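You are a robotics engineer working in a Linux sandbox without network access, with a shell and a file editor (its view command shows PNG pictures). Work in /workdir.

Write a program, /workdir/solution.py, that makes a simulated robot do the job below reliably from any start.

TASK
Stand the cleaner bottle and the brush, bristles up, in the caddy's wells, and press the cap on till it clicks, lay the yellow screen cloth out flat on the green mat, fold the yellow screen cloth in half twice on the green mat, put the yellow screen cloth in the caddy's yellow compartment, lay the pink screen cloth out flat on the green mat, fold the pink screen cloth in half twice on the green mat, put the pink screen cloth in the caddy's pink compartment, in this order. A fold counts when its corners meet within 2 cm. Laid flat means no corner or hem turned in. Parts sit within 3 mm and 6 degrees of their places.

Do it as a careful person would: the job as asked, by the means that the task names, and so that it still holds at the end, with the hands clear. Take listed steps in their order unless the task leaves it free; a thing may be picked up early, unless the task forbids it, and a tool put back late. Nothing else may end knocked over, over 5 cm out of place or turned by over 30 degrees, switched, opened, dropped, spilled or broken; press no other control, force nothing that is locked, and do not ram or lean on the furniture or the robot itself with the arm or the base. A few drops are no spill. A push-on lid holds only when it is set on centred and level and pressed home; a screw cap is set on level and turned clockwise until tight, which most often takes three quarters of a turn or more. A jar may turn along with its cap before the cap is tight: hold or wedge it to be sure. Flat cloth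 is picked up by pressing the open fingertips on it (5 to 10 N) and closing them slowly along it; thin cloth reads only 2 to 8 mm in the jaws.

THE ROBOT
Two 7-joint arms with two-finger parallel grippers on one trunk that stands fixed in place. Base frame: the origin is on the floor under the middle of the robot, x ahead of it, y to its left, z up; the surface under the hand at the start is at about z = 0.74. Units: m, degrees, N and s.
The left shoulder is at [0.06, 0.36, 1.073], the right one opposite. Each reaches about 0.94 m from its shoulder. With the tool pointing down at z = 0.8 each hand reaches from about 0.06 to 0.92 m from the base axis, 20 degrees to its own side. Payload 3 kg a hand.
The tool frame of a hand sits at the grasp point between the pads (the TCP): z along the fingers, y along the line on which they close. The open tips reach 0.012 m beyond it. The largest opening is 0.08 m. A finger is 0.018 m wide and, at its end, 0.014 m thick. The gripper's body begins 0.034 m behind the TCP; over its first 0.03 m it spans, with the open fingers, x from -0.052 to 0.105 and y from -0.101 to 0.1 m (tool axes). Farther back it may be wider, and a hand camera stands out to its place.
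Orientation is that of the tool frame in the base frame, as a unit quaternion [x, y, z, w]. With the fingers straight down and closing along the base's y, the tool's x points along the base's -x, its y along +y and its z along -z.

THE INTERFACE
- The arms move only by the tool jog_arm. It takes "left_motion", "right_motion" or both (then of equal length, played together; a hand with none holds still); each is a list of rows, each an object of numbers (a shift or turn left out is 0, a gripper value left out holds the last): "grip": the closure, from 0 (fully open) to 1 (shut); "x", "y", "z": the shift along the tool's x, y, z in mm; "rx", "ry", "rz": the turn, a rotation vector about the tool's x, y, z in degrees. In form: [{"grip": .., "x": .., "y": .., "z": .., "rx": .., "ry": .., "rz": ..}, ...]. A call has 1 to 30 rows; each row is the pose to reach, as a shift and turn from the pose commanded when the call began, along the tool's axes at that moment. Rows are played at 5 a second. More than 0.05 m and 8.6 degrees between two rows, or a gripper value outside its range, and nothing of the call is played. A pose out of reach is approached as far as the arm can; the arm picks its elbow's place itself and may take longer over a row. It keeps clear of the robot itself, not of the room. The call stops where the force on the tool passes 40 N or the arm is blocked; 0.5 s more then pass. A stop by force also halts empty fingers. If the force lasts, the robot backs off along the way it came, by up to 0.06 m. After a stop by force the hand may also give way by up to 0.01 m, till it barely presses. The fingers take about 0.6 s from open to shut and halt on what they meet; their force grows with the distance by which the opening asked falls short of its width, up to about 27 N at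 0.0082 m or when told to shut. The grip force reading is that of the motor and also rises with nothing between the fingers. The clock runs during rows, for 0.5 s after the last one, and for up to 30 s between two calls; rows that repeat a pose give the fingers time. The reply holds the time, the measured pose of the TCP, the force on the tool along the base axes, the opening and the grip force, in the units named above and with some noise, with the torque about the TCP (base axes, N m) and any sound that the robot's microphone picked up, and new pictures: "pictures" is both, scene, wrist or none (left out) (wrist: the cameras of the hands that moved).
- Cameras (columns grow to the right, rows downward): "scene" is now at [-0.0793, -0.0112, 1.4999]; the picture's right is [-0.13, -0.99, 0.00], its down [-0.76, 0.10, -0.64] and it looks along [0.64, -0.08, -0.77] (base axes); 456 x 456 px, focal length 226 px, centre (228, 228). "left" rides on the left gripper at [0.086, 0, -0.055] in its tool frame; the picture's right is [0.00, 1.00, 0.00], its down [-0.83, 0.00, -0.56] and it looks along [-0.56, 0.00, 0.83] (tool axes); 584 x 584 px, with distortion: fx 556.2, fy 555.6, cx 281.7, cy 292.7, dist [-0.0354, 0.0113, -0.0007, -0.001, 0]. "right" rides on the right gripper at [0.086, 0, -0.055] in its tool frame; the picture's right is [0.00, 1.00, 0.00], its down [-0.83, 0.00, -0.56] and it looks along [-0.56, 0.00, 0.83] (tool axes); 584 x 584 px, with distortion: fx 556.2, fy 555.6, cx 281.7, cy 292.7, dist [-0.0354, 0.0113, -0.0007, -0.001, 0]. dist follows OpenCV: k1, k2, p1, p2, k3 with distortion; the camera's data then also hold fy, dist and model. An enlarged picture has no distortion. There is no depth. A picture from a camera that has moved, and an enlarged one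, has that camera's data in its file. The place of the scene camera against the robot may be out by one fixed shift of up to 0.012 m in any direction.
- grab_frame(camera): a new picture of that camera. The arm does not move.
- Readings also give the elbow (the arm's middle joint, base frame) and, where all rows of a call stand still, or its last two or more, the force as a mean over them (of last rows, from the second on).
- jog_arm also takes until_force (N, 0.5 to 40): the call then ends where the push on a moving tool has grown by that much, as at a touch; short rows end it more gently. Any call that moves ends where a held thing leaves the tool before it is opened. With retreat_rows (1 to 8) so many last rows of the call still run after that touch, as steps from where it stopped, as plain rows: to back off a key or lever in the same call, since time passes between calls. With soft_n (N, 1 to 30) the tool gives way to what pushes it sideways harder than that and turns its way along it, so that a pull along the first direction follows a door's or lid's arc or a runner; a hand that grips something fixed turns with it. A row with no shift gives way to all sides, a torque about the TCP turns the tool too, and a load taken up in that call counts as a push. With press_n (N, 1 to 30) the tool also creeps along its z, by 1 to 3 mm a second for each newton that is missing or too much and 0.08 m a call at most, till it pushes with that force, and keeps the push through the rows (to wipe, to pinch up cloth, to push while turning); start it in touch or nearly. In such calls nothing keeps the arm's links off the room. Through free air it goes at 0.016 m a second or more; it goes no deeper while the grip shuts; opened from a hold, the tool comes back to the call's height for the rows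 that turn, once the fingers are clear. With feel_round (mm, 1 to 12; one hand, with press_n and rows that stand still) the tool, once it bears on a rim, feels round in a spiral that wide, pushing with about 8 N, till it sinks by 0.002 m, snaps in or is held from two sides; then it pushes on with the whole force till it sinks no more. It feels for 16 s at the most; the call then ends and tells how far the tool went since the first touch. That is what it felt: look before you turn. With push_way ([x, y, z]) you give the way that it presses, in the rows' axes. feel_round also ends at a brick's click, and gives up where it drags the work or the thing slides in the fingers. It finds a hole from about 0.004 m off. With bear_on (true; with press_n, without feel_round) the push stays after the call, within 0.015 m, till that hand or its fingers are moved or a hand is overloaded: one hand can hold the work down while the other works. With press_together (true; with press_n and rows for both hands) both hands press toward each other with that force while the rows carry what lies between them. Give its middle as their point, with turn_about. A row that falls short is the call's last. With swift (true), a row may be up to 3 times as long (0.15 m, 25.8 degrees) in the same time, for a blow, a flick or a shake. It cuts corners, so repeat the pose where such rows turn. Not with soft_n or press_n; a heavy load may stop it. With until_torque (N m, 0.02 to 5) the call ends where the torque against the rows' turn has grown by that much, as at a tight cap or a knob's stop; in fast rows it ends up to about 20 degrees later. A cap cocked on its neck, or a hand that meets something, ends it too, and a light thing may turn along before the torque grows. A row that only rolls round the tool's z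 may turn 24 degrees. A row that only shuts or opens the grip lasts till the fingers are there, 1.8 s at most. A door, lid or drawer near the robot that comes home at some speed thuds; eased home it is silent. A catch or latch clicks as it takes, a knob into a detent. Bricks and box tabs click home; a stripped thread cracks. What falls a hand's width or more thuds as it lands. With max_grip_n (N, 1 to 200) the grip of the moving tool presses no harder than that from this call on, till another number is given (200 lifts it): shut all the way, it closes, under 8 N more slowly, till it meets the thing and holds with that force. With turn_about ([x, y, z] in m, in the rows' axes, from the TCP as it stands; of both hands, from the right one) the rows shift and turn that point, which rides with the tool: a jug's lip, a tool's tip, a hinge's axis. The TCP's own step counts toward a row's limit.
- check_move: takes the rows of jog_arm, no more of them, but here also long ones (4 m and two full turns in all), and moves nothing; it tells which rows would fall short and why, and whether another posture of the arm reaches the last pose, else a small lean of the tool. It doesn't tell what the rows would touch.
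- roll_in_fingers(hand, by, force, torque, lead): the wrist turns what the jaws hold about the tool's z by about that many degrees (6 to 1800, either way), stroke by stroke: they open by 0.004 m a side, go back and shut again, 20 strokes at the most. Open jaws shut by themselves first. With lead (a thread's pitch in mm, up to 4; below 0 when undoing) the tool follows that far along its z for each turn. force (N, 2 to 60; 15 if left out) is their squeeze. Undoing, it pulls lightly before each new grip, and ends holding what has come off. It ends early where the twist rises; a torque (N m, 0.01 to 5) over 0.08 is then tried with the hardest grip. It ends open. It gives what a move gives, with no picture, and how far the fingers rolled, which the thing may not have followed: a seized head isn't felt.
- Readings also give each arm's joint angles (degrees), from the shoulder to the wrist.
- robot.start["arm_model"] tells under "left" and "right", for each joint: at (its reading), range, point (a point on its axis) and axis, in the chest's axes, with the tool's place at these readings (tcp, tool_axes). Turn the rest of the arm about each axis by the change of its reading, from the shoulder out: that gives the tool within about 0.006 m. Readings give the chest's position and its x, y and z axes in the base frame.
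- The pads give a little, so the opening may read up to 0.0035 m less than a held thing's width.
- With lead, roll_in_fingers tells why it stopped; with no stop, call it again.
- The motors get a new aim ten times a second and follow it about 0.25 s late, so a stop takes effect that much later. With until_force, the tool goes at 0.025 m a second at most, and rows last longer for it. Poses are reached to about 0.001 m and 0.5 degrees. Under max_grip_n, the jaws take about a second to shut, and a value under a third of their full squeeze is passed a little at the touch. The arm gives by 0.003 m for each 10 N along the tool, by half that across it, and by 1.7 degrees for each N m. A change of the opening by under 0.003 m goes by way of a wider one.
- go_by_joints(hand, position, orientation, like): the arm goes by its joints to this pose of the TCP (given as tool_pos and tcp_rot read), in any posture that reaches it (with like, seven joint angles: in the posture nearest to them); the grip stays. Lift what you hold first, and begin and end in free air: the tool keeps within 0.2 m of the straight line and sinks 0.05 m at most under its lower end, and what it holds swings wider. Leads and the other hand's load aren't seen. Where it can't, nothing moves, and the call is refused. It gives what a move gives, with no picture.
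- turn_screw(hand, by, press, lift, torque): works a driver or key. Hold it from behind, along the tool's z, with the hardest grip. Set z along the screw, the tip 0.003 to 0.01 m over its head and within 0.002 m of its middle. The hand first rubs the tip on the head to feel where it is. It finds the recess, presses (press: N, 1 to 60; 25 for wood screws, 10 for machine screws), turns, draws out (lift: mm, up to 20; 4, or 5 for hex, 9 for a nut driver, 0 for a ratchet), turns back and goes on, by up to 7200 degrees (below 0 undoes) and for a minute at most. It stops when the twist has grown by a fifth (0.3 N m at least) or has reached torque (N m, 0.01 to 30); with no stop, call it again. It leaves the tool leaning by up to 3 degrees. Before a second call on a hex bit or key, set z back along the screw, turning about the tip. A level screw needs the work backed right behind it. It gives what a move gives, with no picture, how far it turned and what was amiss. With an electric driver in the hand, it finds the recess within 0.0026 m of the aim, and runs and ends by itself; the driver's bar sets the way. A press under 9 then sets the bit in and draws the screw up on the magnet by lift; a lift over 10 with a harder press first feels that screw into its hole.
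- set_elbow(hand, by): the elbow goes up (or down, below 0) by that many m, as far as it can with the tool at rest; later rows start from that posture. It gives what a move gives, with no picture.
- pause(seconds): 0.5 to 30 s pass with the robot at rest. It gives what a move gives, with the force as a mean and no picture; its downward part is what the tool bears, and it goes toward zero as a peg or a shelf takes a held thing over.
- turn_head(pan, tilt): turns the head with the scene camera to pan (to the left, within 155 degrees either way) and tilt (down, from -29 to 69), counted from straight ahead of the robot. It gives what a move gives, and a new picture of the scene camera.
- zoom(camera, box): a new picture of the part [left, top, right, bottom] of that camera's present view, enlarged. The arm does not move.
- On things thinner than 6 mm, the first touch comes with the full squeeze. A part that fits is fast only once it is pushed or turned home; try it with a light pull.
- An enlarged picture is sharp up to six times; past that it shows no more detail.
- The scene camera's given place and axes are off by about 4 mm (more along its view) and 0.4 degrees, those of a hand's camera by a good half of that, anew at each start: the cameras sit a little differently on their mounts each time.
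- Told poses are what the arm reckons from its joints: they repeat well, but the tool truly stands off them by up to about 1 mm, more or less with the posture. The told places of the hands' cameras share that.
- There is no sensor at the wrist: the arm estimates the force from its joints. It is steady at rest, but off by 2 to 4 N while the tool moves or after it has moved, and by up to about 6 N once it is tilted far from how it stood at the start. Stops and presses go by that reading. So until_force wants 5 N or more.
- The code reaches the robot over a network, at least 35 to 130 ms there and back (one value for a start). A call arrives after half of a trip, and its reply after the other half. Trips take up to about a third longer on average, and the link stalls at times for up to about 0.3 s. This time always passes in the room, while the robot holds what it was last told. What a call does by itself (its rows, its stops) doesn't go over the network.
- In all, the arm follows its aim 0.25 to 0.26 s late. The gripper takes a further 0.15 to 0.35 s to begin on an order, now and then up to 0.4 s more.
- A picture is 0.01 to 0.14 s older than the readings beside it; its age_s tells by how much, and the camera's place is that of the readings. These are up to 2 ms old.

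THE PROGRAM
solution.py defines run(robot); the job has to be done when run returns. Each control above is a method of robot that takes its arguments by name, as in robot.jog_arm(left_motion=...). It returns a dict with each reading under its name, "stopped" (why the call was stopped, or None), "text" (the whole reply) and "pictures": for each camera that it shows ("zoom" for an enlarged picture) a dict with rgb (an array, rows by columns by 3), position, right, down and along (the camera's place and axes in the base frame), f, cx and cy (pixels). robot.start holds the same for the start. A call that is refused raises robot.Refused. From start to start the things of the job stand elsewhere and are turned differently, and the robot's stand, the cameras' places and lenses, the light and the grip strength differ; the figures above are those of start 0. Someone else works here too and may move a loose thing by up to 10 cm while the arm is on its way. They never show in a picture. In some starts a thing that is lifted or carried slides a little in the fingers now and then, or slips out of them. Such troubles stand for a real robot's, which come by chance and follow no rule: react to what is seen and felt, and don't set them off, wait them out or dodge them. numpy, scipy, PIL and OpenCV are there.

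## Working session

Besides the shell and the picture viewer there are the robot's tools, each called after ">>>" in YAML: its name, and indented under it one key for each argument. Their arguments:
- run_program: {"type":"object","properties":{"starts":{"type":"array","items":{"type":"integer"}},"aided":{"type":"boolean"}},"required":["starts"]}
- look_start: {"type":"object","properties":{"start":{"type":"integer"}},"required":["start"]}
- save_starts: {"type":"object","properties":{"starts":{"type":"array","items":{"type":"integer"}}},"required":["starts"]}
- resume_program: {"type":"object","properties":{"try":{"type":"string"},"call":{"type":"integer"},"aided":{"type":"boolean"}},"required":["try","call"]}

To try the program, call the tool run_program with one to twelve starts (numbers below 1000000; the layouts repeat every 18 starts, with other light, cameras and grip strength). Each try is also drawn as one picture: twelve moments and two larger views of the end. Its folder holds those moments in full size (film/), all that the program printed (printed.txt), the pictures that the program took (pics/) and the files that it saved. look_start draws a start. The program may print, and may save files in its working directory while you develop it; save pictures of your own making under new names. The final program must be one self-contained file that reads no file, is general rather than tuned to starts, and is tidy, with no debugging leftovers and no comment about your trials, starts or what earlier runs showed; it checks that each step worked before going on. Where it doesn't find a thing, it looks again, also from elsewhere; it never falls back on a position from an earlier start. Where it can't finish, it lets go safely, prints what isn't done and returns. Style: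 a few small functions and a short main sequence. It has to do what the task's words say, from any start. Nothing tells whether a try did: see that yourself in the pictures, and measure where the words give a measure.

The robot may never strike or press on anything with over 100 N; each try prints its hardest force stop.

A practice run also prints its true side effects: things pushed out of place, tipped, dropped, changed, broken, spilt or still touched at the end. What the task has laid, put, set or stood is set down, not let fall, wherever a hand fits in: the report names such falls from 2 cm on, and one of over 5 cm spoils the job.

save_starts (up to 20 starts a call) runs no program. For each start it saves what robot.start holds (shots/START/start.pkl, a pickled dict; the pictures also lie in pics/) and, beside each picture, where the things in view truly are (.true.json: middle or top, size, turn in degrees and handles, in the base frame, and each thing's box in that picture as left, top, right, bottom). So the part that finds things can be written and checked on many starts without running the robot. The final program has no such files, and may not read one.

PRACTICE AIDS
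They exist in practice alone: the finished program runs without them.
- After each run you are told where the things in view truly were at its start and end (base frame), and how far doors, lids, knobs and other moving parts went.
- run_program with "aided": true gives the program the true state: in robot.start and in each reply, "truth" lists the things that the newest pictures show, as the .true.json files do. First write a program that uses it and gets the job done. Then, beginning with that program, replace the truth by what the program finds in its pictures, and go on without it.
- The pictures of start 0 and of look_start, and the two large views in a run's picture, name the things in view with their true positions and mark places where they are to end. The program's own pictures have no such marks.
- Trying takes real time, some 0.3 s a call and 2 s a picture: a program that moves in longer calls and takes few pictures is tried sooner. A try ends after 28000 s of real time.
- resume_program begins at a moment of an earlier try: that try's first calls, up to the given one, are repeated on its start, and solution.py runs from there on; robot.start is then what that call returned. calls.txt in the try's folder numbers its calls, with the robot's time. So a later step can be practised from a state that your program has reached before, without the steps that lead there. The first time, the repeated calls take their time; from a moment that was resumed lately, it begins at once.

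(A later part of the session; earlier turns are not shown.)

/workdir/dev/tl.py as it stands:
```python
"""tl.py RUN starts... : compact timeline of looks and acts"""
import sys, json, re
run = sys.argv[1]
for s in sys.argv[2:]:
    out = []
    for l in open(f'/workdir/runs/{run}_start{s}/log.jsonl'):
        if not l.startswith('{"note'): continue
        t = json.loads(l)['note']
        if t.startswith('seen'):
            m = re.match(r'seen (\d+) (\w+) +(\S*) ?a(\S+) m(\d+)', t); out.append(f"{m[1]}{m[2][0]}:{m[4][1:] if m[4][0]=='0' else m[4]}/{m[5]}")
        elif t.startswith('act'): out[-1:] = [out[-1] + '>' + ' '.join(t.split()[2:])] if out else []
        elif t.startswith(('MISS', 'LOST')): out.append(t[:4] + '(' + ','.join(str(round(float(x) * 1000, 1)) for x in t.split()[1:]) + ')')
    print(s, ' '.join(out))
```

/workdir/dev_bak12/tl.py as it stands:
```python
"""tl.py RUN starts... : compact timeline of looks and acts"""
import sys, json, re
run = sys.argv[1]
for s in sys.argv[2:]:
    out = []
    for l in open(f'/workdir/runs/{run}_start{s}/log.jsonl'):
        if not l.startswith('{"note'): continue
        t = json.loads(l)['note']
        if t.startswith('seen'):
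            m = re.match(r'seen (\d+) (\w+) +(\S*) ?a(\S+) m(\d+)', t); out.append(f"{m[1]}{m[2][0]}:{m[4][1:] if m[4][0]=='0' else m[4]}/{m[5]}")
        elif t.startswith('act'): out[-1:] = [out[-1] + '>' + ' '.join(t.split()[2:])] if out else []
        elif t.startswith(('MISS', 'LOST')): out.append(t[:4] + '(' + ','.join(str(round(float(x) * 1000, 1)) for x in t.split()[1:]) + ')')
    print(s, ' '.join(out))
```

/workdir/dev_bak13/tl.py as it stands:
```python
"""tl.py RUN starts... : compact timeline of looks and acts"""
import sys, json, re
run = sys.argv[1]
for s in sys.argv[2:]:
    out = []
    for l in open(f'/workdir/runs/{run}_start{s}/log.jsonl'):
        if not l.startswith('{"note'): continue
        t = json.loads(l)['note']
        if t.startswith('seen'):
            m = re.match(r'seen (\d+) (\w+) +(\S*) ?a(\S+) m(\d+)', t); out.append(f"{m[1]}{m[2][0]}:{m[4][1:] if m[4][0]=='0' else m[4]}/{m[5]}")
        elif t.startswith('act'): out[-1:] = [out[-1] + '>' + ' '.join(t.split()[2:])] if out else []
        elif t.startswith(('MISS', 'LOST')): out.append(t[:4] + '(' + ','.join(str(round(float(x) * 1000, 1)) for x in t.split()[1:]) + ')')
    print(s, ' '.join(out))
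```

>>> run_program:
  starts: [162,163,164,167,169,170,172,174,175,177,178,179]
  aided: true

```text
start 162: the program ran to its end; ended at 600 s after 237 calls; force stops 1, the hardest at 40 N; side effects: none; picture: runs/095_start162/film.png
truly, at the start (base frame, m): cleaning caddy middle [0.689, -0.432, 0.758], turned -89.0 degrees; screen cleaner bottle middle [0.639, -0.433, 0.803], turned -89.0 degrees; dusting brush middle [0.738, -0.372, 0.791], turned -89.0 degrees; bottle cap middle [0.543, -0.369, 0.76], turned 91.0 degrees; yellow screen cloth middle [0.539, 0.208, 0.758], its own corners [[0.478, 0.139, 0.741], [0.527, 0.214, 0.741], [0.584, 0.308, 0.741], [0.621, 0.235, 0.753]], 21% lying open; green mat top [0.657, -0.225, 0.74], turned -90.0 degrees; caddy's yellow compartment top [0.591, -0.407, 0.744], turned -89.0 degrees; pink screen cloth middle [0.832, 0.233, 0.762], its own corners [[0.754, 0.172, 0.772], [0.758, 0.3, 0.741], [0.788, 0.345, 0.754], [0.906, 0.177, 0.754]], 26% lying open; orange t-shirt middle [0.621, -0.696, 0.793], its own corners (two of the hem, then the upper outer ends) [[0.741, -0.676, 0.795], [0.738, -0.741, 0.79], [0.65, -0.767, 0.791], [0.655, -0.625, 0.793]], the middle of its top edge [0.746, -0.697, 0.789], 28% lying open; folded orange t-shirt middle [0.63, -0.703, 0.771], turned -89.0 degrees; folded orange t-shirt middle [0.639, -0.698, 0.75], turned -91.0 degrees
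truly, at the end (base frame, m): cleaning caddy middle [0.69, -0.433, 0.758], turned -89.0 degrees; screen cleaner bottle middle [0.612, -0.532, 0.803], turned -87.0 degrees; dusting brush middle [0.72, -0.53, 0.791], turned -29.0 degrees; bottle cap middle [0.611, -0.532, 0.853], turned 151.0 degrees; yellow screen cloth middle [0.6, -0.408, 0.748], its own corners [[0.678, -0.347, 0.749], [0.675, -0.345, 0.747], [0.679, -0.347, 0.747], [0.677, -0.352, 0.745]], 26% lying open; green mat top [0.657, -0.225, 0.74], turned -90.0 degrees; caddy's yellow compartment top [0.592, -0.407, 0.744], turned -89.0 degrees; pink screen cloth middle [0.787, -0.403, 0.748], its own corners [[0.859, -0.333, 0.747], [0.857, -0.336, 0.749], [0.862, -0.343, 0.745], [0.859, -0.336, 0.745]], 27% lying open; caddy's pink compartment top [0.786, -0.405, 0.744], turned -89.0 degrees; orange t-shirt middle [0.621, -0.696, 0.793], its own corners (two of the hem, then the upper outer ends) [[0.741, -0.676, 0.795], [0.738, -0.741, 0.79], [0.65, -0.767, 0.791], [0.655, -0.625, 0.793]], the middle of its top edge [0.746, -0.697, 0.789], 28% lying open; folded orange t-shirt middle [0.63, -0.703, 0.771], turned -89.0 degrees

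start 163: the program ran to its end; ended at 963 s after 373 calls; force stops 5, the hardest at 40 N; side effects: none; picture: runs/095_start163/film.png
truly, at the start (base frame, m): cleaning caddy middle [0.597, -0.235, 0.758], turned -82.0 degrees; screen cleaner bottle middle [0.547, -0.242, 0.803], turned -82.0 degrees; dusting brush middle [0.638, -0.168, 0.791], turned -82.0 degrees; bottle cap middle [0.444, -0.191, 0.76], turned 98.0 degrees; yellow screen cloth middle [0.438, 0.358, 0.758], its own corners [[0.378, 0.289, 0.741], [0.427, 0.364, 0.741], [0.484, 0.458, 0.741], [0.521, 0.385, 0.753]], 21% lying open; green mat top [0.557, -0.075, 0.74], turned -90.0 degrees; caddy's yellow compartment top [0.497, -0.222, 0.744], turned -82.0 degrees; pink screen cloth middle [0.72, 0.359, 0.76], its own corners [[0.653, 0.307, 0.777], [0.654, 0.413, 0.741], [0.693, 0.491, 0.765], [0.781, 0.287, 0.759]], 30% lying open; caddy's pink compartment top [0.689, -0.194, 0.744], turned -82.0 degrees; orange t-shirt middle [0.521, -0.546, 0.793], its own corners (two of the hem, then the upper outer ends) [[0.641, -0.526, 0.795], [0.637, -0.591, 0.79], [0.55, -0.617, 0.791], [0.555, -0.475, 0.793]], the middle of its top edge [0.646, -0.547, 0.789], 28% lying open
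truly, at the end (base frame, m): cleaning caddy middle [0.597, -0.235, 0.758], turned -82.0 degrees; screen cleaner bottle middle [0.531, -0.343, 0.803], turned -82.0 degrees; dusting brush middle [0.64, -0.327, 0.791], turned -22.0 degrees; bottle cap middle [0.531, -0.343, 0.853], turned 148.0 degrees; yellow screen cloth middle [0.504, -0.222, 0.748], its own corners [[0.571, -0.151, 0.748], [0.571, -0.155, 0.75], [0.575, -0.16, 0.747], [0.572, -0.152, 0.747]], 27% lying open; green mat top [0.557, -0.075, 0.74], turned -90.0 degrees; caddy's yellow compartment top [0.497, -0.222, 0.744], turned -82.0 degrees; pink screen cloth middle [0.476, 0.158, 0.755], its own corners [[0.478, 0.285, 0.741], [0.515, 0.183, 0.741], [0.479, 0.004, 0.749], [0.453, 0.033, 0.745]], 31% lying open; caddy's pink compartment top [0.689, -0.194, 0.744], turned -82.0 degrees; orange t-shirt middle [0.521, -0.546, 0.793], its own corners (two of the hem, then the upper outer ends) [[0.641, -0.526, 0.795], [0.637, -0.591, 0.79], [0.55, -0.617, 0.791], [0.555, -0.475, 0.793]], the middle of its top edge [0.646, -0.547, 0.789], 28% lying open; folded orange t-shirt middle [0.53, -0.553, 0.771], turned -89.0 degrees; folded orange t-shirt middle [0.539, -0.548, 0.75], turned -91.0 degrees
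Stopped: time cap. Not done: folding the pink cloth and putting it away

start 164: the program ran to its end; ended at 606 s after 246 calls; force stops 0; side effects: none; picture: runs/095_start164/film.png
truly, at the start (base frame, m): cleaning caddy middle [0.675, -0.334, 0.758], turned -80.0 degrees; screen cleaner bottle middle [0.626, -0.342, 0.803], turned -80.0 degrees; dusting brush middle [0.714, -0.266, 0.791], turned -80.0 degrees; bottle cap middle [0.521, -0.295, 0.76], turned 100.0 degrees; yellow screen cloth middle [0.539, 0.258, 0.758], its own corners [[0.479, 0.188, 0.741], [0.527, 0.264, 0.741], [0.584, 0.358, 0.741], [0.621, 0.285, 0.753]], 21% lying open; green mat top [0.657, -0.175, 0.74], turned -90.0 degrees; caddy's yellow compartment top [0.575, -0.324, 0.744], turned -80.0 degrees; pink screen cloth middle [0.824, 0.206, 0.759], its own corners [[0.733, 0.167, 0.765], [0.771, 0.276, 0.741], [0.799, 0.341, 0.743], [0.884, 0.149, 0.741]], 35% lying open; caddy's pink compartment top [0.766, -0.29, 0.744], turned -80.0 degrees
truly, at the end (base frame, m): cleaning caddy middle [0.675, -0.333, 0.758], turned -80.0 degrees; screen cleaner bottle middle [0.614, -0.443, 0.803], turned -80.0 degrees; dusting brush middle [0.722, -0.424, 0.791], turned -10.0 degrees; bottle cap middle [0.614, -0.443, 0.853], turned 151.0 degrees; yellow screen cloth middle [0.581, -0.323, 0.748], its own corners [[0.647, -0.248, 0.749], [0.645, -0.247, 0.748], [0.645, -0.25, 0.746], [0.646, -0.252, 0.745]], 26% lying open; green mat top [0.657, -0.175, 0.74], turned -90.0 degrees; caddy's yellow compartment top [0.575, -0.324, 0.744], turned -80.0 degrees; pink screen cloth middle [0.76, -0.282, 0.748], its own corners [[0.823, -0.207, 0.745], [0.815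, -0.202, 0.745], [0.81, -0.199, 0.747], [0.809, -0.199, 0.751]], 27% lying open; caddy's pink compartment top [0.766, -0.29, 0.744], turned -80.0 degrees; orange t-shirt middle [0.62, -0.647, 0.793], its own corners (two of the hem, then the upper outer ends) [[0.741, -0.626, 0.795], [0.737, -0.691, 0.79], [0.65, -0.718, 0.791], [0.655, -0.575, 0.793]], the middle of its top edge [0.746, -0.647, 0.789], 28% lying open

start 167: the program ran to its end; ended at 908 s after 354 calls; force stops 1, the hardest at 40 N; side effects: none; picture: runs/095_start167/film.png
truly, at the start (base frame, m): cleaning caddy middle [0.726, -0.244, 0.758], turned -95.0 degrees; screen cleaner bottle middle [0.676, -0.24, 0.803], turned -95.0 degrees; dusting brush middle [0.781, -0.188, 0.791], turned -95.0 degrees; bottle cap middle [0.587, -0.167, 0.76], turned 85.0 degrees; yellow screen cloth middle [0.588, 0.358, 0.758], its own corners [[0.528, 0.289, 0.741], [0.577, 0.364, 0.741], [0.634, 0.458, 0.741], [0.671, 0.385, 0.753]], 21% lying open; green mat top [0.707, -0.075, 0.74], turned -90.0 degrees; caddy's yellow compartment top [0.631, -0.209, 0.744], turned -95.0 degrees; pink screen cloth middle [0.825, 0.354, 0.761], its own corners [[0.734, 0.305, 0.741], [0.769, 0.413, 0.742], [0.782, 0.454, 0.769], [0.898, 0.278, 0.767]], 27% lying open; caddy's pink compartment top [0.825, -0.225, 0.744], turned -95.0 degrees
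truly, at the end (base frame, m): cleaning caddy middle [0.725, -0.244, 0.758], turned -95.0 degrees; screen cleaner bottle middle [0.637, -0.334, 0.803], turned -95.0 degrees; dusting brush middle [0.746, -0.343, 0.791], turned -45.0 degrees; bottle cap middle [0.637, -0.334, 0.853], turned 35.0 degrees; yellow screen cloth middle [0.635, -0.208, 0.748], its own corners [[0.719, -0.157, 0.748], [0.718, -0.157, 0.751], [0.718, -0.159, 0.752], [0.719, -0.161, 0.745]], 26% lying open; green mat top [0.707, -0.075, 0.74], turned -90.0 degrees; caddy's yellow compartment top [0.631, -0.209, 0.744], turned -95.0 degrees; pink screen cloth middle [0.819, -0.219, 0.748], its own corners [[0.897, -0.165, 0.745], [0.889, -0.154, 0.757], [0.893, -0.154, 0.749], [0.896, -0.158, 0.745]], 27% lying open; caddy's pink compartment top [0.824, -0.225, 0.744], turned -95.0 degrees; orange t-shirt middle [0.671, -0.546, 0.793], its own corners (two of the hem, then the upper outer ends) [[0.791, -0.526, 0.795], [0.787, -0.591, 0.79], [0.7, -0.617, 0.791], [0.705, -0.475, 0.793]], the middle of its top edge [0.796, -0.547, 0.789], 28% lying open

start 169: the program ran to its end; ended at 968 s after 369 calls; force stops 2, the hardest at 40 N; side effects: none; picture: runs/095_start169/film.png
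truly, at the start (base frame, m): cleaning caddy middle [0.521, -0.233, 0.758], turned -89.0 degrees; screen cleaner bottle middle [0.471, -0.234, 0.803], turned -89.0 degrees; dusting brush middle [0.57, -0.172, 0.791], turned -89.0 degrees; bottle cap middle [0.375, -0.17, 0.76], turned 91.0 degrees; yellow screen cloth middle [0.388, 0.358, 0.758], its own corners [[0.328, 0.289, 0.741], [0.377, 0.364, 0.741], [0.434, 0.458, 0.741], [0.471, 0.385, 0.753]], 21% lying open; green mat top [0.507, -0.075, 0.74], turned -90.0 degrees; caddy's yellow compartment top [0.424, -0.207, 0.744], turned -89.0 degrees; pink screen cloth middle [0.702, 0.387, 0.757], its own corners [[0.633, 0.277, 0.742], [0.615, 0.44, 0.741], [0.643, 0.466, 0.742], [0.766, 0.389, 0.741]], 38% lying open; caddy's pink compartment top [0.618, -0.204, 0.744], turned -89.0 degrees
truly, at the end (base frame, m): cleaning caddy middle [0.521, -0.233, 0.758], turned -89.0 degrees; screen cleaner bottle middle [0.442, -0.332, 0.803], turned -89.0 degrees; dusting brush middle [0.552, -0.33, 0.791], turned -29.0 degrees; bottle cap middle [0.442, -0.332, 0.853], turned 31.0 degrees; yellow screen cloth middle [0.429, -0.21, 0.748], its own corners [[0.508, -0.151, 0.753], [0.505, -0.148, 0.748], [0.506, -0.151, 0.746], [0.506, -0.155, 0.745]], 26% lying open; green mat top [0.507, -0.075, 0.74], turned -90.0 degrees; caddy's yellow compartment top [0.424, -0.208, 0.744], turned -89.0 degrees; pink screen cloth middle [0.526, 0.131, 0.753], its own corners [[0.47, -0.024, 0.757], [0.474, 0.132, 0.741], [0.532, 0.296, 0.741], [0.517, 0.129, 0.741]], 31% lying open; caddy's pink compartment top [0.617, -0.204, 0.744], turned -89.0 degrees; orange t-shirt middle [0.471, -0.547, 0.793], its own corners (two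 of the hem, then the upper outer ends) [[0.591, -0.526, 0.795], [0.587, -0.591, 0.79], [0.5, -0.617, 0.791], [0.505, -0.475, 0.793]], the middle of its top edge [0.596, -0.547, 0.789], 28% lying open; folded orange t-shirt middle [0.48, -0.553, 0.771], turned -89.0 degrees; folded orange t-shirt middle [0.489, -0.548, 0.75], turned -91.0 degrees
Stopped: time cap. Not done: folding the pink cloth and putting it away

start 170: the program ran to its end; ended at 952 s after 377 calls; force stops 0; side effects: none; picture: runs/095_start170/film.png
truly, at the start (base frame, m): cleaning caddy middle [0.7, -0.334, 0.758], turned -85.0 degrees; screen cleaner bottle middle [0.651, -0.339, 0.803], turned -85.0 degrees; dusting brush middle [0.745, -0.27, 0.791], turned -85.0 degrees; bottle cap middle [0.55, -0.282, 0.76], turned 95.0 degrees; yellow screen cloth middle [0.538, 0.258, 0.758], its own corners [[0.478, 0.189, 0.741], [0.527, 0.264, 0.741], [0.584, 0.358, 0.741], [0.621, 0.285, 0.753]], 21% lying open; green mat top [0.657, -0.175, 0.74], turned -90.0 degrees; caddy's yellow compartment top [0.602, -0.316, 0.744], turned -85.0 degrees; pink screen cloth middle [0.775, 0.254, 0.761], its own corners [[0.684, 0.205, 0.741], [0.72, 0.313, 0.742], [0.732, 0.354, 0.769], [0.849, 0.178, 0.767]], 27% lying open; caddy's pink compartment top [0.795, -0.299, 0.744], turned -85.0 degrees
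truly, at the end (base frame, m): cleaning caddy middle [0.701, -0.335, 0.758], turned -85.0 degrees; screen cleaner bottle middle [0.63, -0.439, 0.803], turned -84.0 degrees; dusting brush middle [0.74, -0.429, 0.791], turned -25.0 degrees; bottle cap middle [0.63, -0.439, 0.853], turned 42.0 degrees; yellow screen cloth middle [0.606, -0.314, 0.748], its own corners [[0.683, -0.251, 0.748], [0.681, -0.256, 0.747], [0.684, -0.259, 0.745], [0.684, -0.255, 0.75]], 27% lying open; green mat top [0.657, -0.175, 0.74], turned -90.0 degrees; caddy's yellow compartment top [0.602, -0.316, 0.744], turned -85.0 degrees; pink screen cloth middle [0.476, 0.034, 0.746], its own corners [[0.459, -0.149, 0.756], [0.623, -0.004, 0.751], [0.438, 0.203, 0.741], [0.475, 0.128, 0.749]], 58% lying open
Stopped: time cap. Not done: folding the pink cloth and putting it away

start 172: the program ran to its end; ended at 966 s after 383 calls; force stops 0; side effects: none; picture: runs/095_start172/film.png
truly, at the start (base frame, m): cleaning caddy middle [0.677, -0.184, 0.758], turned -82.0 degrees; screen cleaner bottle middle [0.628, -0.191, 0.803], turned -82.0 degrees; dusting brush middle [0.718, -0.117, 0.791], turned -82.0 degrees; bottle cap middle [0.525, -0.139, 0.76], turned 98.0 degrees; yellow screen cloth middle [0.489, 0.408, 0.758], its own corners [[0.429, 0.338, 0.741], [0.477, 0.414, 0.741], [0.534, 0.508, 0.741], [0.571, 0.435, 0.753]], 21% lying open; green mat top [0.607, -0.025, 0.74], turned -90.0 degrees; caddy's yellow compartment top [0.577, -0.17, 0.744], turned -82.0 degrees; pink screen cloth middle [0.768, 0.424, 0.757], its own corners [[0.678, 0.367, 0.749], [0.713, 0.499, 0.741], [0.738, 0.548, 0.743], [0.868, 0.391, 0.741]], 37% lying open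; caddy's pink compartment top [0.77, -0.144, 0.744], turned -82.0 degrees; orange t-shirt middle [0.57, -0.497, 0.793], its own corners (two of the hem, then the upper outer ends) [[0.691, -0.476, 0.795], [0.687, -0.541, 0.79], [0.6, -0.568, 0.791], [0.605, -0.425, 0.793]], the middle of its top edge [0.696, -0.497, 0.789], 28% lying open
truly, at the end (base frame, m): cleaning caddy middle [0.677, -0.184, 0.758], turned -82.0 degrees; screen cleaner bottle middle [0.612, -0.292, 0.803], turned -82.0 degrees; bottle cap middle [0.612, -0.292, 0.853], turned 148.0 degrees; yellow screen cloth middle [0.579, -0.165, 0.748], its own corners [[0.648, -0.097, 0.746], [0.647, -0.101, 0.745], [0.651, -0.098, 0.749], [0.648, -0.095, 0.748]], 26% lying open; green mat top [0.607, -0.025, 0.74], turned -90.0 degrees; caddy's yellow compartment top [0.577, -0.17, 0.744], turned -82.0 degrees; pink screen cloth middle [0.51, 0.243, 0.752], its own corners [[0.524, 0.122, 0.741], [0.508, 0.384, 0.741], [0.434, 0.347, 0.741], [0.464, 0.186, 0.77]], 31% lying open; caddy's pink compartment top [0.77, -0.144, 0.744], turned -82.0 degrees; orange t-shirt middle [0.57, -0.497, 0.793], its own corners (two of the hem, then the upper outer ends) [[0.691, -0.476, 0.795], [0.687, -0.541, 0.79], [0.6, -0.568, 0.791], [0.605, -0.425, 0.793]], the middle of its top edge [0.696, -0.497, 0.789], 28% lying open; folded orange t-shirt middle [0.58, -0.503, 0.771], turned -89.0 degrees; folded orange t-shirt middle [0.588, -0.498, 0.75], turned -91.0 degrees
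Stopped: time cap. Not done: folding the pink cloth and putting it away

start 174: the program ran to its end; ended at 961 s after 388 calls; force stops 3, the hardest at 40 N; side effects: none; picture: runs/095_start174/film.png
truly, at the start (base frame, m): cleaning caddy middle [0.635, -0.235, 0.758], turned -90.0 degrees; screen cleaner bottle middle [0.585, -0.235, 0.803], turned -90.0 degrees; dusting brush middle [0.685, -0.175, 0.791], turned -90.0 degrees; bottle cap middle [0.49, -0.17, 0.76], turned 90.0 degrees; yellow screen cloth middle [0.538, 0.408, 0.758], its own corners [[0.478, 0.339, 0.741], [0.527, 0.414, 0.741], [0.584, 0.508, 0.741], [0.621, 0.435, 0.753]], 21% lying open; green mat top [0.657, -0.025, 0.74], turned -90.0 degrees; caddy's yellow compartment top [0.538, -0.208, 0.744], turned -90.0 degrees; pink screen cloth middle [0.775, 0.404, 0.761], its own corners [[0.684, 0.355, 0.741], [0.719, 0.463, 0.742], [0.732, 0.504, 0.769], [0.848, 0.328, 0.767]], 27% lying open; caddy's pink compartment top [0.732, -0.208, 0.744], turned -90.0 degrees; orange t-shirt middle [0.621, -0.496, 0.793], its own corners (two of the hem, then the upper outer ends) [[0.741, -0.476, 0.795], [0.737, -0.541, 0.79], [0.65, -0.567, 0.791], [0.655, -0.425, 0.793]], the middle of its top edge [0.746, -0.497, 0.789], 28% lying open; folded orange t-shirt middle [0.63, -0.503, 0.771], turned -89.0 degrees; folded orange t-shirt middle [0.639, -0.498, 0.75], turned -91.0 degrees
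truly, at the end (base frame, m): cleaning caddy middle [0.635, -0.235, 0.758], turned -90.0 degrees; screen cleaner bottle middle [0.555, -0.331, 0.803], turned -84.0 degrees; dusting brush middle [0.665, -0.332, 0.791], turned -25.0 degrees; bottle cap middle [0.555, -0.331, 0.853], turned 151.0 degrees; yellow screen cloth middle [0.546, -0.208, 0.748], its own corners [[0.623, -0.154, 0.745], [0.623, -0.148, 0.746], [0.623, -0.145, 0.748], [0.623, -0.147, 0.75]], 27% lying open; green mat top [0.657, -0.025, 0.74], turned -90.0 degrees; caddy's yellow compartment top [0.538, -0.208, 0.744], turned -90.0 degrees; pink screen cloth middle [0.598, 0.161, 0.744], its own corners [[0.594, 0.257, 0.745], [0.594, 0.258, 0.742], [0.598, 0.259, 0.741], [0.606, 0.255, 0.741]], 27% lying open; caddy's pink compartment top [0.732, -0.208, 0.744], turned -90.0 degrees
Stopped: time cap. Not done: folding the pink cloth and putting it away

start 175: the program ran to its end; ended at 953 s after 361 calls; force stops 7, the hardest at 40 N; side effects: none; picture: runs/095_start175/film.png
truly, at the start (base frame, m): cleaning caddy middle [0.727, -0.235, 0.758], turned -80.0 degrees; screen cleaner bottle middle [0.678, -0.243, 0.803], turned -80.0 degrees; dusting brush middle [0.766, -0.168, 0.791], turned -80.0 degrees; bottle cap middle [0.573, -0.195, 0.76], turned 100.0 degrees; yellow screen cloth middle [0.588, 0.358, 0.758], its own corners [[0.528, 0.289, 0.741], [0.577, 0.364, 0.741], [0.634, 0.458, 0.741], [0.671, 0.385, 0.753]], 21% lying open; green mat top [0.707, -0.075, 0.74], turned -90.0 degrees; caddy's yellow compartment top [0.627, -0.225, 0.744], turned -80.0 degrees; pink screen cloth middle [0.825, 0.354, 0.761], its own corners [[0.734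, 0.305, 0.741], [0.769, 0.413, 0.742], [0.782, 0.454, 0.769], [0.898, 0.278, 0.767]], 27% lying open; caddy's pink compartment top [0.818, -0.192, 0.744], turned -80.0 degrees; orange t-shirt middle [0.671, -0.546, 0.793], its own corners (two of the hem, then the upper outer ends) [[0.791, -0.526, 0.795], [0.787, -0.591, 0.79], [0.7, -0.617, 0.791], [0.705, -0.475, 0.793]], the middle of its top edge [0.796, -0.547, 0.789], 28% lying open; folded orange t-shirt middle [0.68, -0.553, 0.771], turned -89.0 degrees; folded orange t-shirt middle [0.689, -0.548, 0.75], turned -91.0 degrees
truly, at the end (base frame, m): cleaning caddy middle [0.726, -0.234, 0.758], turned -80.0 degrees; screen cleaner bottle middle [0.664, -0.344, 0.803], turned -81.0 degrees; dusting brush middle [0.772, -0.326, 0.791], turned -21.0 degrees; bottle cap middle [0.664, -0.344, 0.853], turned 150.0 degrees; yellow screen cloth middle [0.633, -0.221, 0.748], its own corners [[0.699, -0.147, 0.747], [0.698, -0.15, 0.749], [0.705, -0.157, 0.745], [0.699, -0.148, 0.745]], 26% lying open; green mat top [0.707, -0.075, 0.74], turned -90.0 degrees; caddy's yellow compartment top [0.626, -0.224, 0.744], turned -80.0 degrees; pink screen cloth middle [0.595, 0.103, 0.742], its own corners [[0.662, -0.051, 0.741], [0.687, 0.244, 0.741], [0.467, 0.261, 0.745], [0.46, -0.018, 0.76]], 89% lying open; caddy's pink compartment top [0.817, -0.192, 0.744], turned -80.0 degrees
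Stopped: time cap. Not done: folding the pink cloth and putting it away

start 177: the program ran to its end; ended at 921 s after 372 calls; force stops 3, the hardest at 40 N; side effects: none; picture: runs/095_start177/film.png
truly, at the start (base frame, m): cleaning caddy middle [0.693, -0.237, 0.758], turned -76.0 degrees; screen cleaner bottle middle [0.645, -0.249, 0.803], turned -76.0 degrees; dusting brush middle [0.727, -0.166, 0.791], turned -76.0 degrees; bottle cap middle [0.537, -0.21, 0.76], turned 104.0 degrees; yellow screen cloth middle [0.538, 0.358, 0.758], its own corners [[0.478, 0.289, 0.741], [0.527, 0.364, 0.741], [0.584, 0.458, 0.741], [0.621, 0.385, 0.753]], 21% lying open; green mat top [0.657, -0.075, 0.74], turned -90.0 degrees; caddy's yellow compartment top [0.593, -0.235, 0.744], turned -76.0 degrees; pink screen cloth middle [0.813, 0.392, 0.758], its own corners [[0.737, 0.334, 0.775], [0.748, 0.464, 0.741], [0.778, 0.507, 0.743], [0.87, 0.329, 0.765]], 31% lying open; caddy's pink compartment top [0.781, -0.187, 0.744], turned -76.0 degrees; orange t-shirt middle [0.621, -0.546, 0.793], its own corners (two of the hem, then the upper outer ends) [[0.741, -0.526, 0.795], [0.737, -0.591, 0.79], [0.65, -0.617, 0.791], [0.655, -0.475, 0.793]], the middle of its top edge [0.746, -0.547, 0.789], 28% lying open; folded orange t-shirt middle [0.63, -0.553, 0.771], turned -89.0 degrees; folded orange t-shirt middle [0.639, -0.548, 0.75], turned -91.0 degrees
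truly, at the end (base frame, m): cleaning caddy middle [0.693, -0.237, 0.758], turned -76.0 degrees; screen cleaner bottle middle [0.64, -0.35, 0.803], turned -76.0 degrees; dusting brush middle [0.747, -0.323, 0.791], turned -6.0 degrees; bottle cap middle [0.64, -0.35, 0.853], turned 34.0 degrees; yellow screen cloth middle [0.594, -0.235, 0.748], its own corners [[0.65, -0.154, 0.749], [0.647, -0.154, 0.747], [0.651, -0.154, 0.746], [0.654, -0.159, 0.745]], 27% lying open; green mat top [0.657, -0.075, 0.74], turned -90.0 degrees; caddy's yellow compartment top [0.593, -0.235, 0.744], turned -76.0 degrees; pink screen cloth middle [0.772, -0.187, 0.748], its own corners [[0.819, -0.099, 0.746], [0.816, -0.101, 0.748], [0.827, -0.107, 0.745], [0.821, -0.102, 0.745]], 27% lying open; caddy's pink compartment top [0.781, -0.187, 0.744], turned -76.0 degrees; orange t-shirt middle [0.621, -0.546, 0.793], its own corners (two of the hem, then the upper outer ends) [[0.741, -0.526, 0.795], [0.737, -0.591, 0.79], [0.65, -0.617, 0.791], [0.655, -0.475, 0.793]], the middle of its top edge [0.746, -0.547, 0.789], 28% lying open

start 178: the program ran to its end; ended at 654 s after 260 calls; force stops 0; side effects: none; picture: runs/095_start178/film.png
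truly, at the start (base frame, m): cleaning caddy middle [0.58, -0.187, 0.758], turned -83.0 degrees; screen cleaner bottle middle [0.53, -0.192, 0.803], turned -83.0 degrees; dusting brush middle [0.622, -0.121, 0.791], turned -83.0 degrees; bottle cap middle [0.428, -0.139, 0.76], turned 97.0 degrees; yellow screen cloth middle [0.488, 0.408, 0.758], its own corners [[0.428, 0.339, 0.741], [0.477, 0.414, 0.741], [0.534, 0.508, 0.741], [0.571, 0.435, 0.753]], 21% lying open; green mat top [0.607, -0.025, 0.74], turned -90.0 degrees; caddy's yellow compartment top [0.48, -0.171, 0.744], turned -83.0 degrees; pink screen cloth middle [0.767, 0.415, 0.76], its own corners [[0.702, 0.361, 0.782], [0.691, 0.469, 0.761], [0.714, 0.518, 0.741], [0.83, 0.346, 0.758]], 27% lying open; caddy's pink compartment top [0.673, -0.148, 0.744], turned -83.0 degrees; orange t-shirt middle [0.571, -0.496, 0.793], its own corners (two of the hem, then the upper outer ends) [[0.691, -0.476, 0.795], [0.687, -0.541, 0.79], [0.6, -0.567, 0.791], [0.605, -0.425, 0.793]], the middle of its top edge [0.696, -0.497, 0.789], 28% lying open
truly, at the end (base frame, m): cleaning caddy middle [0.58, -0.186, 0.758], turned -83.0 degrees; screen cleaner bottle middle [0.511, -0.293, 0.803], turned -83.0 degrees; dusting brush middle [0.621, -0.28, 0.791], turned -24.0 degrees; bottle cap middle [0.511, -0.293, 0.853], turned 147.0 degrees; yellow screen cloth middle [0.483, -0.171, 0.748], its own corners [[0.553, -0.104, 0.75], [0.553, -0.1, 0.748], [0.552, -0.103, 0.746], [0.554, -0.107, 0.745]], 26% lying open; green mat top [0.607, -0.025, 0.74], turned -90.0 degrees; caddy's yellow compartment top [0.48, -0.171, 0.744], turned -83.0 degrees; pink screen cloth middle [0.666, -0.145, 0.748],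 its own corners [[0.732, -0.072, 0.747], [0.732, -0.075, 0.745], [0.731, -0.072, 0.75], [0.729, -0.072, 0.748]], 26% lying open; caddy's pink compartment top [0.673, -0.148, 0.744], turned -83.0 degrees; orange t-shirt middle [0.571, -0.496, 0.793], its own corners (two of the hem, then the upper outer ends) [[0.691, -0.476, 0.795], [0.687, -0.541, 0.79], [0.6, -0.567, 0.791], [0.605, -0.425, 0.793]], the middle of its top edge [0.696, -0.497, 0.789], 28% lying open

start 179: the program ran to its end; ended at 953 s after 361 calls; force stops 0; side effects: none; picture: runs/095_start179/film.png
truly, at the start (base frame, m): cleaning caddy middle [0.58, -0.352, 0.758], turned -83.0 degrees; screen cleaner bottle middle [0.53, -0.358, 0.803], turned -83.0 degrees; dusting brush middle [0.623, -0.287, 0.791], turned -83.0 degrees; bottle cap middle [0.429, -0.304, 0.76], turned 97.0 degrees; yellow screen cloth middle [0.439, 0.258, 0.758], its own corners [[0.379, 0.188, 0.741], [0.427, 0.264, 0.741], [0.484, 0.358, 0.741], [0.521, 0.285, 0.753]], 21% lying open; green mat top [0.557, -0.175, 0.74], turned -90.0 degrees; caddy's yellow compartment top [0.481, -0.336, 0.744], turned -83.0 degrees; pink screen cloth middle [0.723, 0.239, 0.758], its own corners [[0.637, 0.207, 0.777], [0.686, 0.326, 0.741], [0.74, 0.366, 0.744], [0.777, 0.154, 0.741]], 32% lying open; caddy's pink compartment top [0.673, -0.314, 0.744], turned -83.0 degrees; orange t-shirt middle [0.52, -0.647, 0.793], its own corners (two of the hem, then the upper outer ends) [[0.641, -0.626, 0.795], [0.637, -0.691, 0.79], [0.55, -0.718, 0.791], [0.555, -0.575, 0.793]], the middle of its top edge [0.646, -0.647, 0.789], 28% lying open
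truly, at the end (base frame, m): cleaning caddy middle [0.578, -0.352, 0.758], turned -84.0 degrees; screen cleaner bottle middle [0.509, -0.459, 0.803], turned -83.0 degrees; dusting brush middle [0.619, -0.446, 0.791], turned -23.0 degrees; bottle cap middle [0.509, -0.459, 0.853], turned 146.0 degrees; yellow screen cloth middle [0.482, -0.338, 0.748], its own corners [[0.554, -0.269, 0.746], [0.554, -0.276, 0.745], [0.554, -0.272, 0.752], [0.549, -0.267, 0.747]], 26% lying open; green mat top [0.557, -0.175, 0.74], turned -90.0 degrees; caddy's yellow compartment top [0.479, -0.336, 0.744], turned -84.0 degrees; pink screen cloth middle [0.489, -0.005, 0.747], its own corners [[0.494, -0.103, 0.742], [0.593, -0.099, 0.741], [0.526, -0.047, 0.747], [0.47, 0.135, 0.752]], 51% lying open; caddy's pink compartment top [0.672, -0.315, 0.744], turned -84.0 degrees
Stopped: time cap. Not done: folding the pink cloth and putting it away
```

```bash
cd /workdir; cat dev/main.py; python3 dev/tl.py 095 163 169 170 172 179 174 175 | head -150
```

```text
# ---------------------------------------------------------------- the job

STEPS = (('finding the mat and the caddy', Bench.find_bearings),
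         ('standing the bottle in its well', stand_in_well, BOTTLE),
         ('standing the brush in its well', stand_in_well, BRUSH),
         ('pressing the cap on', press_cap_on),
         ('folding the yellow cloth and putting it away', put_away, 'yellow', 'pink'),
         ('folding the pink cloth and putting it away', put_away, 'pink'))


def set_down_load(bench):
    """Sets down the part or the cloth that a hand still holds."""
    if bench.width('right') > 0.016 and bench.state['right_finger_force'] > 10:
        bench.move({'right': [(KEEP, KEEP, TOUCH + 0.02)]}, speed=0.025, until_force=6)
        bench.move({'right': [()]}, opening=0.05)
    elif holding(bench, SIDE):
        let_down(bench)


def run(robot):
    robot = Logged(robot)
    vary(robot)
    bench = Bench(robot)
    for done, (_, step, *arguments) in enumerate(STEPS):
        try:
            step(bench, *arguments)
            note(bench, 'DONE', STEPS[done][0][:24], round(bench.state['time']))
            dump(bench)
        except (Failed, robot.Refused) as trouble:
            print(f'Stopped: {trouble}. Not done:', '; '.join(name for name, *_ in STEPS[done:]))
            set_down_load(bench)
            break
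    show(bench, {}, 'end')
    bench.move({hand: [(KEEP, KEEP, max(bench.pose(hand)[2], 1.0))] for hand in SIDE}, opening=0.08)
163 0p:.30/34>drag 1p:.22/25>aside 2y:.21/33>drag 3y:.34/42>drag 4y:.38/104>c0.4F 5y:.77/44>x0.2 6y:.60/95>drag 7y:.40/137>x0.2 8y:.39/35>h0.6F 9y:.70/57>turn98 10y:.62/39>c1.7F 11y:.98/6>stroke 12y:.99/5>fold1 13y:.51/7>fold2 14y:.26/5>take 15y:.28/21>stowed 16p:.22/30>drag 17p:.21/24>drag 18p:.48/82>x0.2 19p:.55/105>h0.7F 20p:.87/21>turn96 21p:.74/22>c1.6N 22p:.83/23>c2.3F 23p:.92/23>c1.9F LOST(2.8,0.0) 24p:.37/34>x0.2 25p:.39/31>h0.2F 26p:.84/20>turn129 27p:.69/21>c1.2N 28p:.91/11>c2.1F 29p:.98/6>stroke 30p:1.00/4>fold1 31p:.51/15> 32p:.51/15>c1.9F
169 0p:.37/65>drag 1p:.19/25>aside 2y:.21/35>drag 3y:.29/40>h0.3N 4y:.35/22>h0.8F 5y:.89/28>turn90 6y:.72/32>h0.4F 7y:.71/43>c1.1N 8y:1.00/19>stroke 9y:1.00/18>turn91 10y:.87/25>c2.3F 11y:.99/4>stroke 12y:1.00/5>fold1 13y:.51/5>fold2 14y:.26/4>take 15y:.26/4>take 16y:.26/5>take 17y:.29/21>stowed 18p:.19/28>drag 19p:.25/37>drag 20p:.34/60>x0.1 21p:.41/69>h0.2N 22p:.37/29>x0.1 23p:.35/92>h0.7F 24p:.65/32>h0.8F 25p:.71/30>h0.8N 26p:.72/26>turn93 27p:.60/37>c1.7F 28p:.90/20>turn-169 29p:.76/26>c2.1F 30p:.93/12>c2.4F 31p:.96/9>c2.2F
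170 0p:.27/41>drag 1p:.21/24>aside 2y:.21/35>drag 3y:.36/76>x0.2 4y:.65/29>turn71 5y:.64/36>c1.7F 6y:.98/6>stroke 7y:.99/7>fold1 8y:.50/5>fold2 9y:.26/4>take 10y:.27/10>stowed 11p:.21/24>drag 12p:.25/37>drag 13p:.38/74>h0.2F 14p:.37/68>x0.2 15p:.42/37>h0.2N 16p:.47/61>turn-91 17p:.49/40>h0.8F 18p:.98/9>stroke 19p:.99/6>fold1 20p:.50/5>fold2 21p:.27/8>take 22p:.27/6>take 23p:.26/6>take 24p:.26/6> 25p:.26/6>h0.4F 26p:.26/28>drag MISS(0.0) 27p:.25/30>h0.3F LOST(4.1,8.5) 28p:.28/86>h0.1N 29p:.38/117>h0.5N 30p:.52/26>c1.8F 31p:.42/27>c0.9N
172 0p:.35/45>aside 1y:.21/33>drag 2y:.36/134>x0.2 3y:.33/38>h0.6F 4y:.38/30>x0.2 5y:.59/31>h0.8F 6y:.83/24>turn174 7y:.64/48>h0.4F 8y:.98/20>stroke 9y:.99/18>c2.1F 10y:.99/15>stroke 11y:.99/9>fold1 12y:.51/4>fold2 13y:.26/4>take 14y:.29/12>stowed 15p:.35/44>drag 16p:.37/95>x0.1 17p:.52/167>c1.1F 18p:.95/16>turn-168 19p:.68/21>h1.0F MISS(2.5,0.0) 20p:.66/21>h0.7N 21p:.85/27>c2.4F 22p:.98/8>stroke 23p:.98/9>fold1 24p:.50/6>fold2 25p:.27/17> 26p:.27/17>h0.3F 27p:.26/21>drag 28p:.22/24>drag 29p:.31/37>h0.4N 30p:.32/62>h0.5F 31p:.33/110>x0.2
179 0p:.32/40>drag 1p:.24/29>aside 2y:.21/35>drag 3y:.35/33>h0.4N LOST(7.4,2.7) 4y:.24/84>drag 5y:.33/42>h0.2N 6y:.50/38>h0.5N 7y:.80/20>c1.7F 8y:.88/19>turn91 9y:.82/15>c2.0F 10y:1.00/6>stroke 11y:1.01/5>fold1 12y:.52/18> 13y:.52/18>c2.4F 14y:.49/22>h0.8N 15y:.52/49>x0.2 16y:.59/56>c1.6F 17y:.79/29>turn170 18y:.65/24>h0.7N 19y:.92/28>h0.9F 20y:1.01/24>stroke 21y:1.01/26>h0.9F 22y:.98/24>stroke 23y:.99/27>turn91 24y:.85/30>c1.8F 25y:1.01/5>stroke 26y:1.02/5>fold1 27y:.52/4>fold2 28y:.27/4>take 29y:.30/12>stowed 30p:.24/26>drag 31p:.42/55>h0.2N
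174 0p:.27/40>aside 1y:.21/35>drag 2y:.48/36>h0.5F MISS(0.0,2.5) 3y:.50/115>h0.9F 4y:.79/38>turn174 5y:.72/39>c1.8F 6y:.94/18>c1.8F 7y:.99/6>stroke 8y:1.00/5>fold1 9y:.51/9>fold2 MISS(3.8,4.1) 10y:.49/13>fold2 11y:.27/18> 12y:.27/18>h0.3N 13y:.26/23>drag 14y:.40/90>x0.2 15y:.36/56>drag 16y:.38/35>h0.4F 17y:.41/89>c0.3N 18y:.48/22>c1.7F 19y:1.00/5>stroke 20y:1.01/5>fold1 21y:.52/5>fold2 22y:.26/3>take 23y:.29/21>stowed 24p:.27/40>drag 25p:.42/48>h0.2N 26p:.47/60>h0.5F 27p:.68/31>c0.9N 28p:.85/25>c2.4F 29p:.97/7>stroke 30p:.97/7>fold1 31p:.51/7>fold2
175 0p:.27/40>drag 1p:.19/15>aside 2y:.21/34>drag 3y:.40/96>h0.3N 4y:.60/86>c2.5F 5y:.99/5>stroke 6y:.99/5>fold1 7y:.51/6>fold2 8y:.26/8>take 9y:.29/14>stowed 10p:.20/17>drag 11p:.35/91>x0.2 12p:.50/72>drag 13p:.36/66>x0.1 14p:.42/31>drag 15p:.39/72>x0.1 16p:.38/20>drag 17p:.31/36>x0.1 18p:.43/33>h0.3F 19p:.73/50>turn-81 20p:.71/35>h0.5F 21p:.83/23>h0.7F 22p:.87/27>turn-87 23p:.85/18>c1.5F 24p:.98/15>stroke 25p:.99/16>c2.4F 26p:.98/16>stroke 27p:.99/16>c2.2F 28p:.98/15>stroke 29p:.99/15>turn91 30p:.97/16>c0.8N
```

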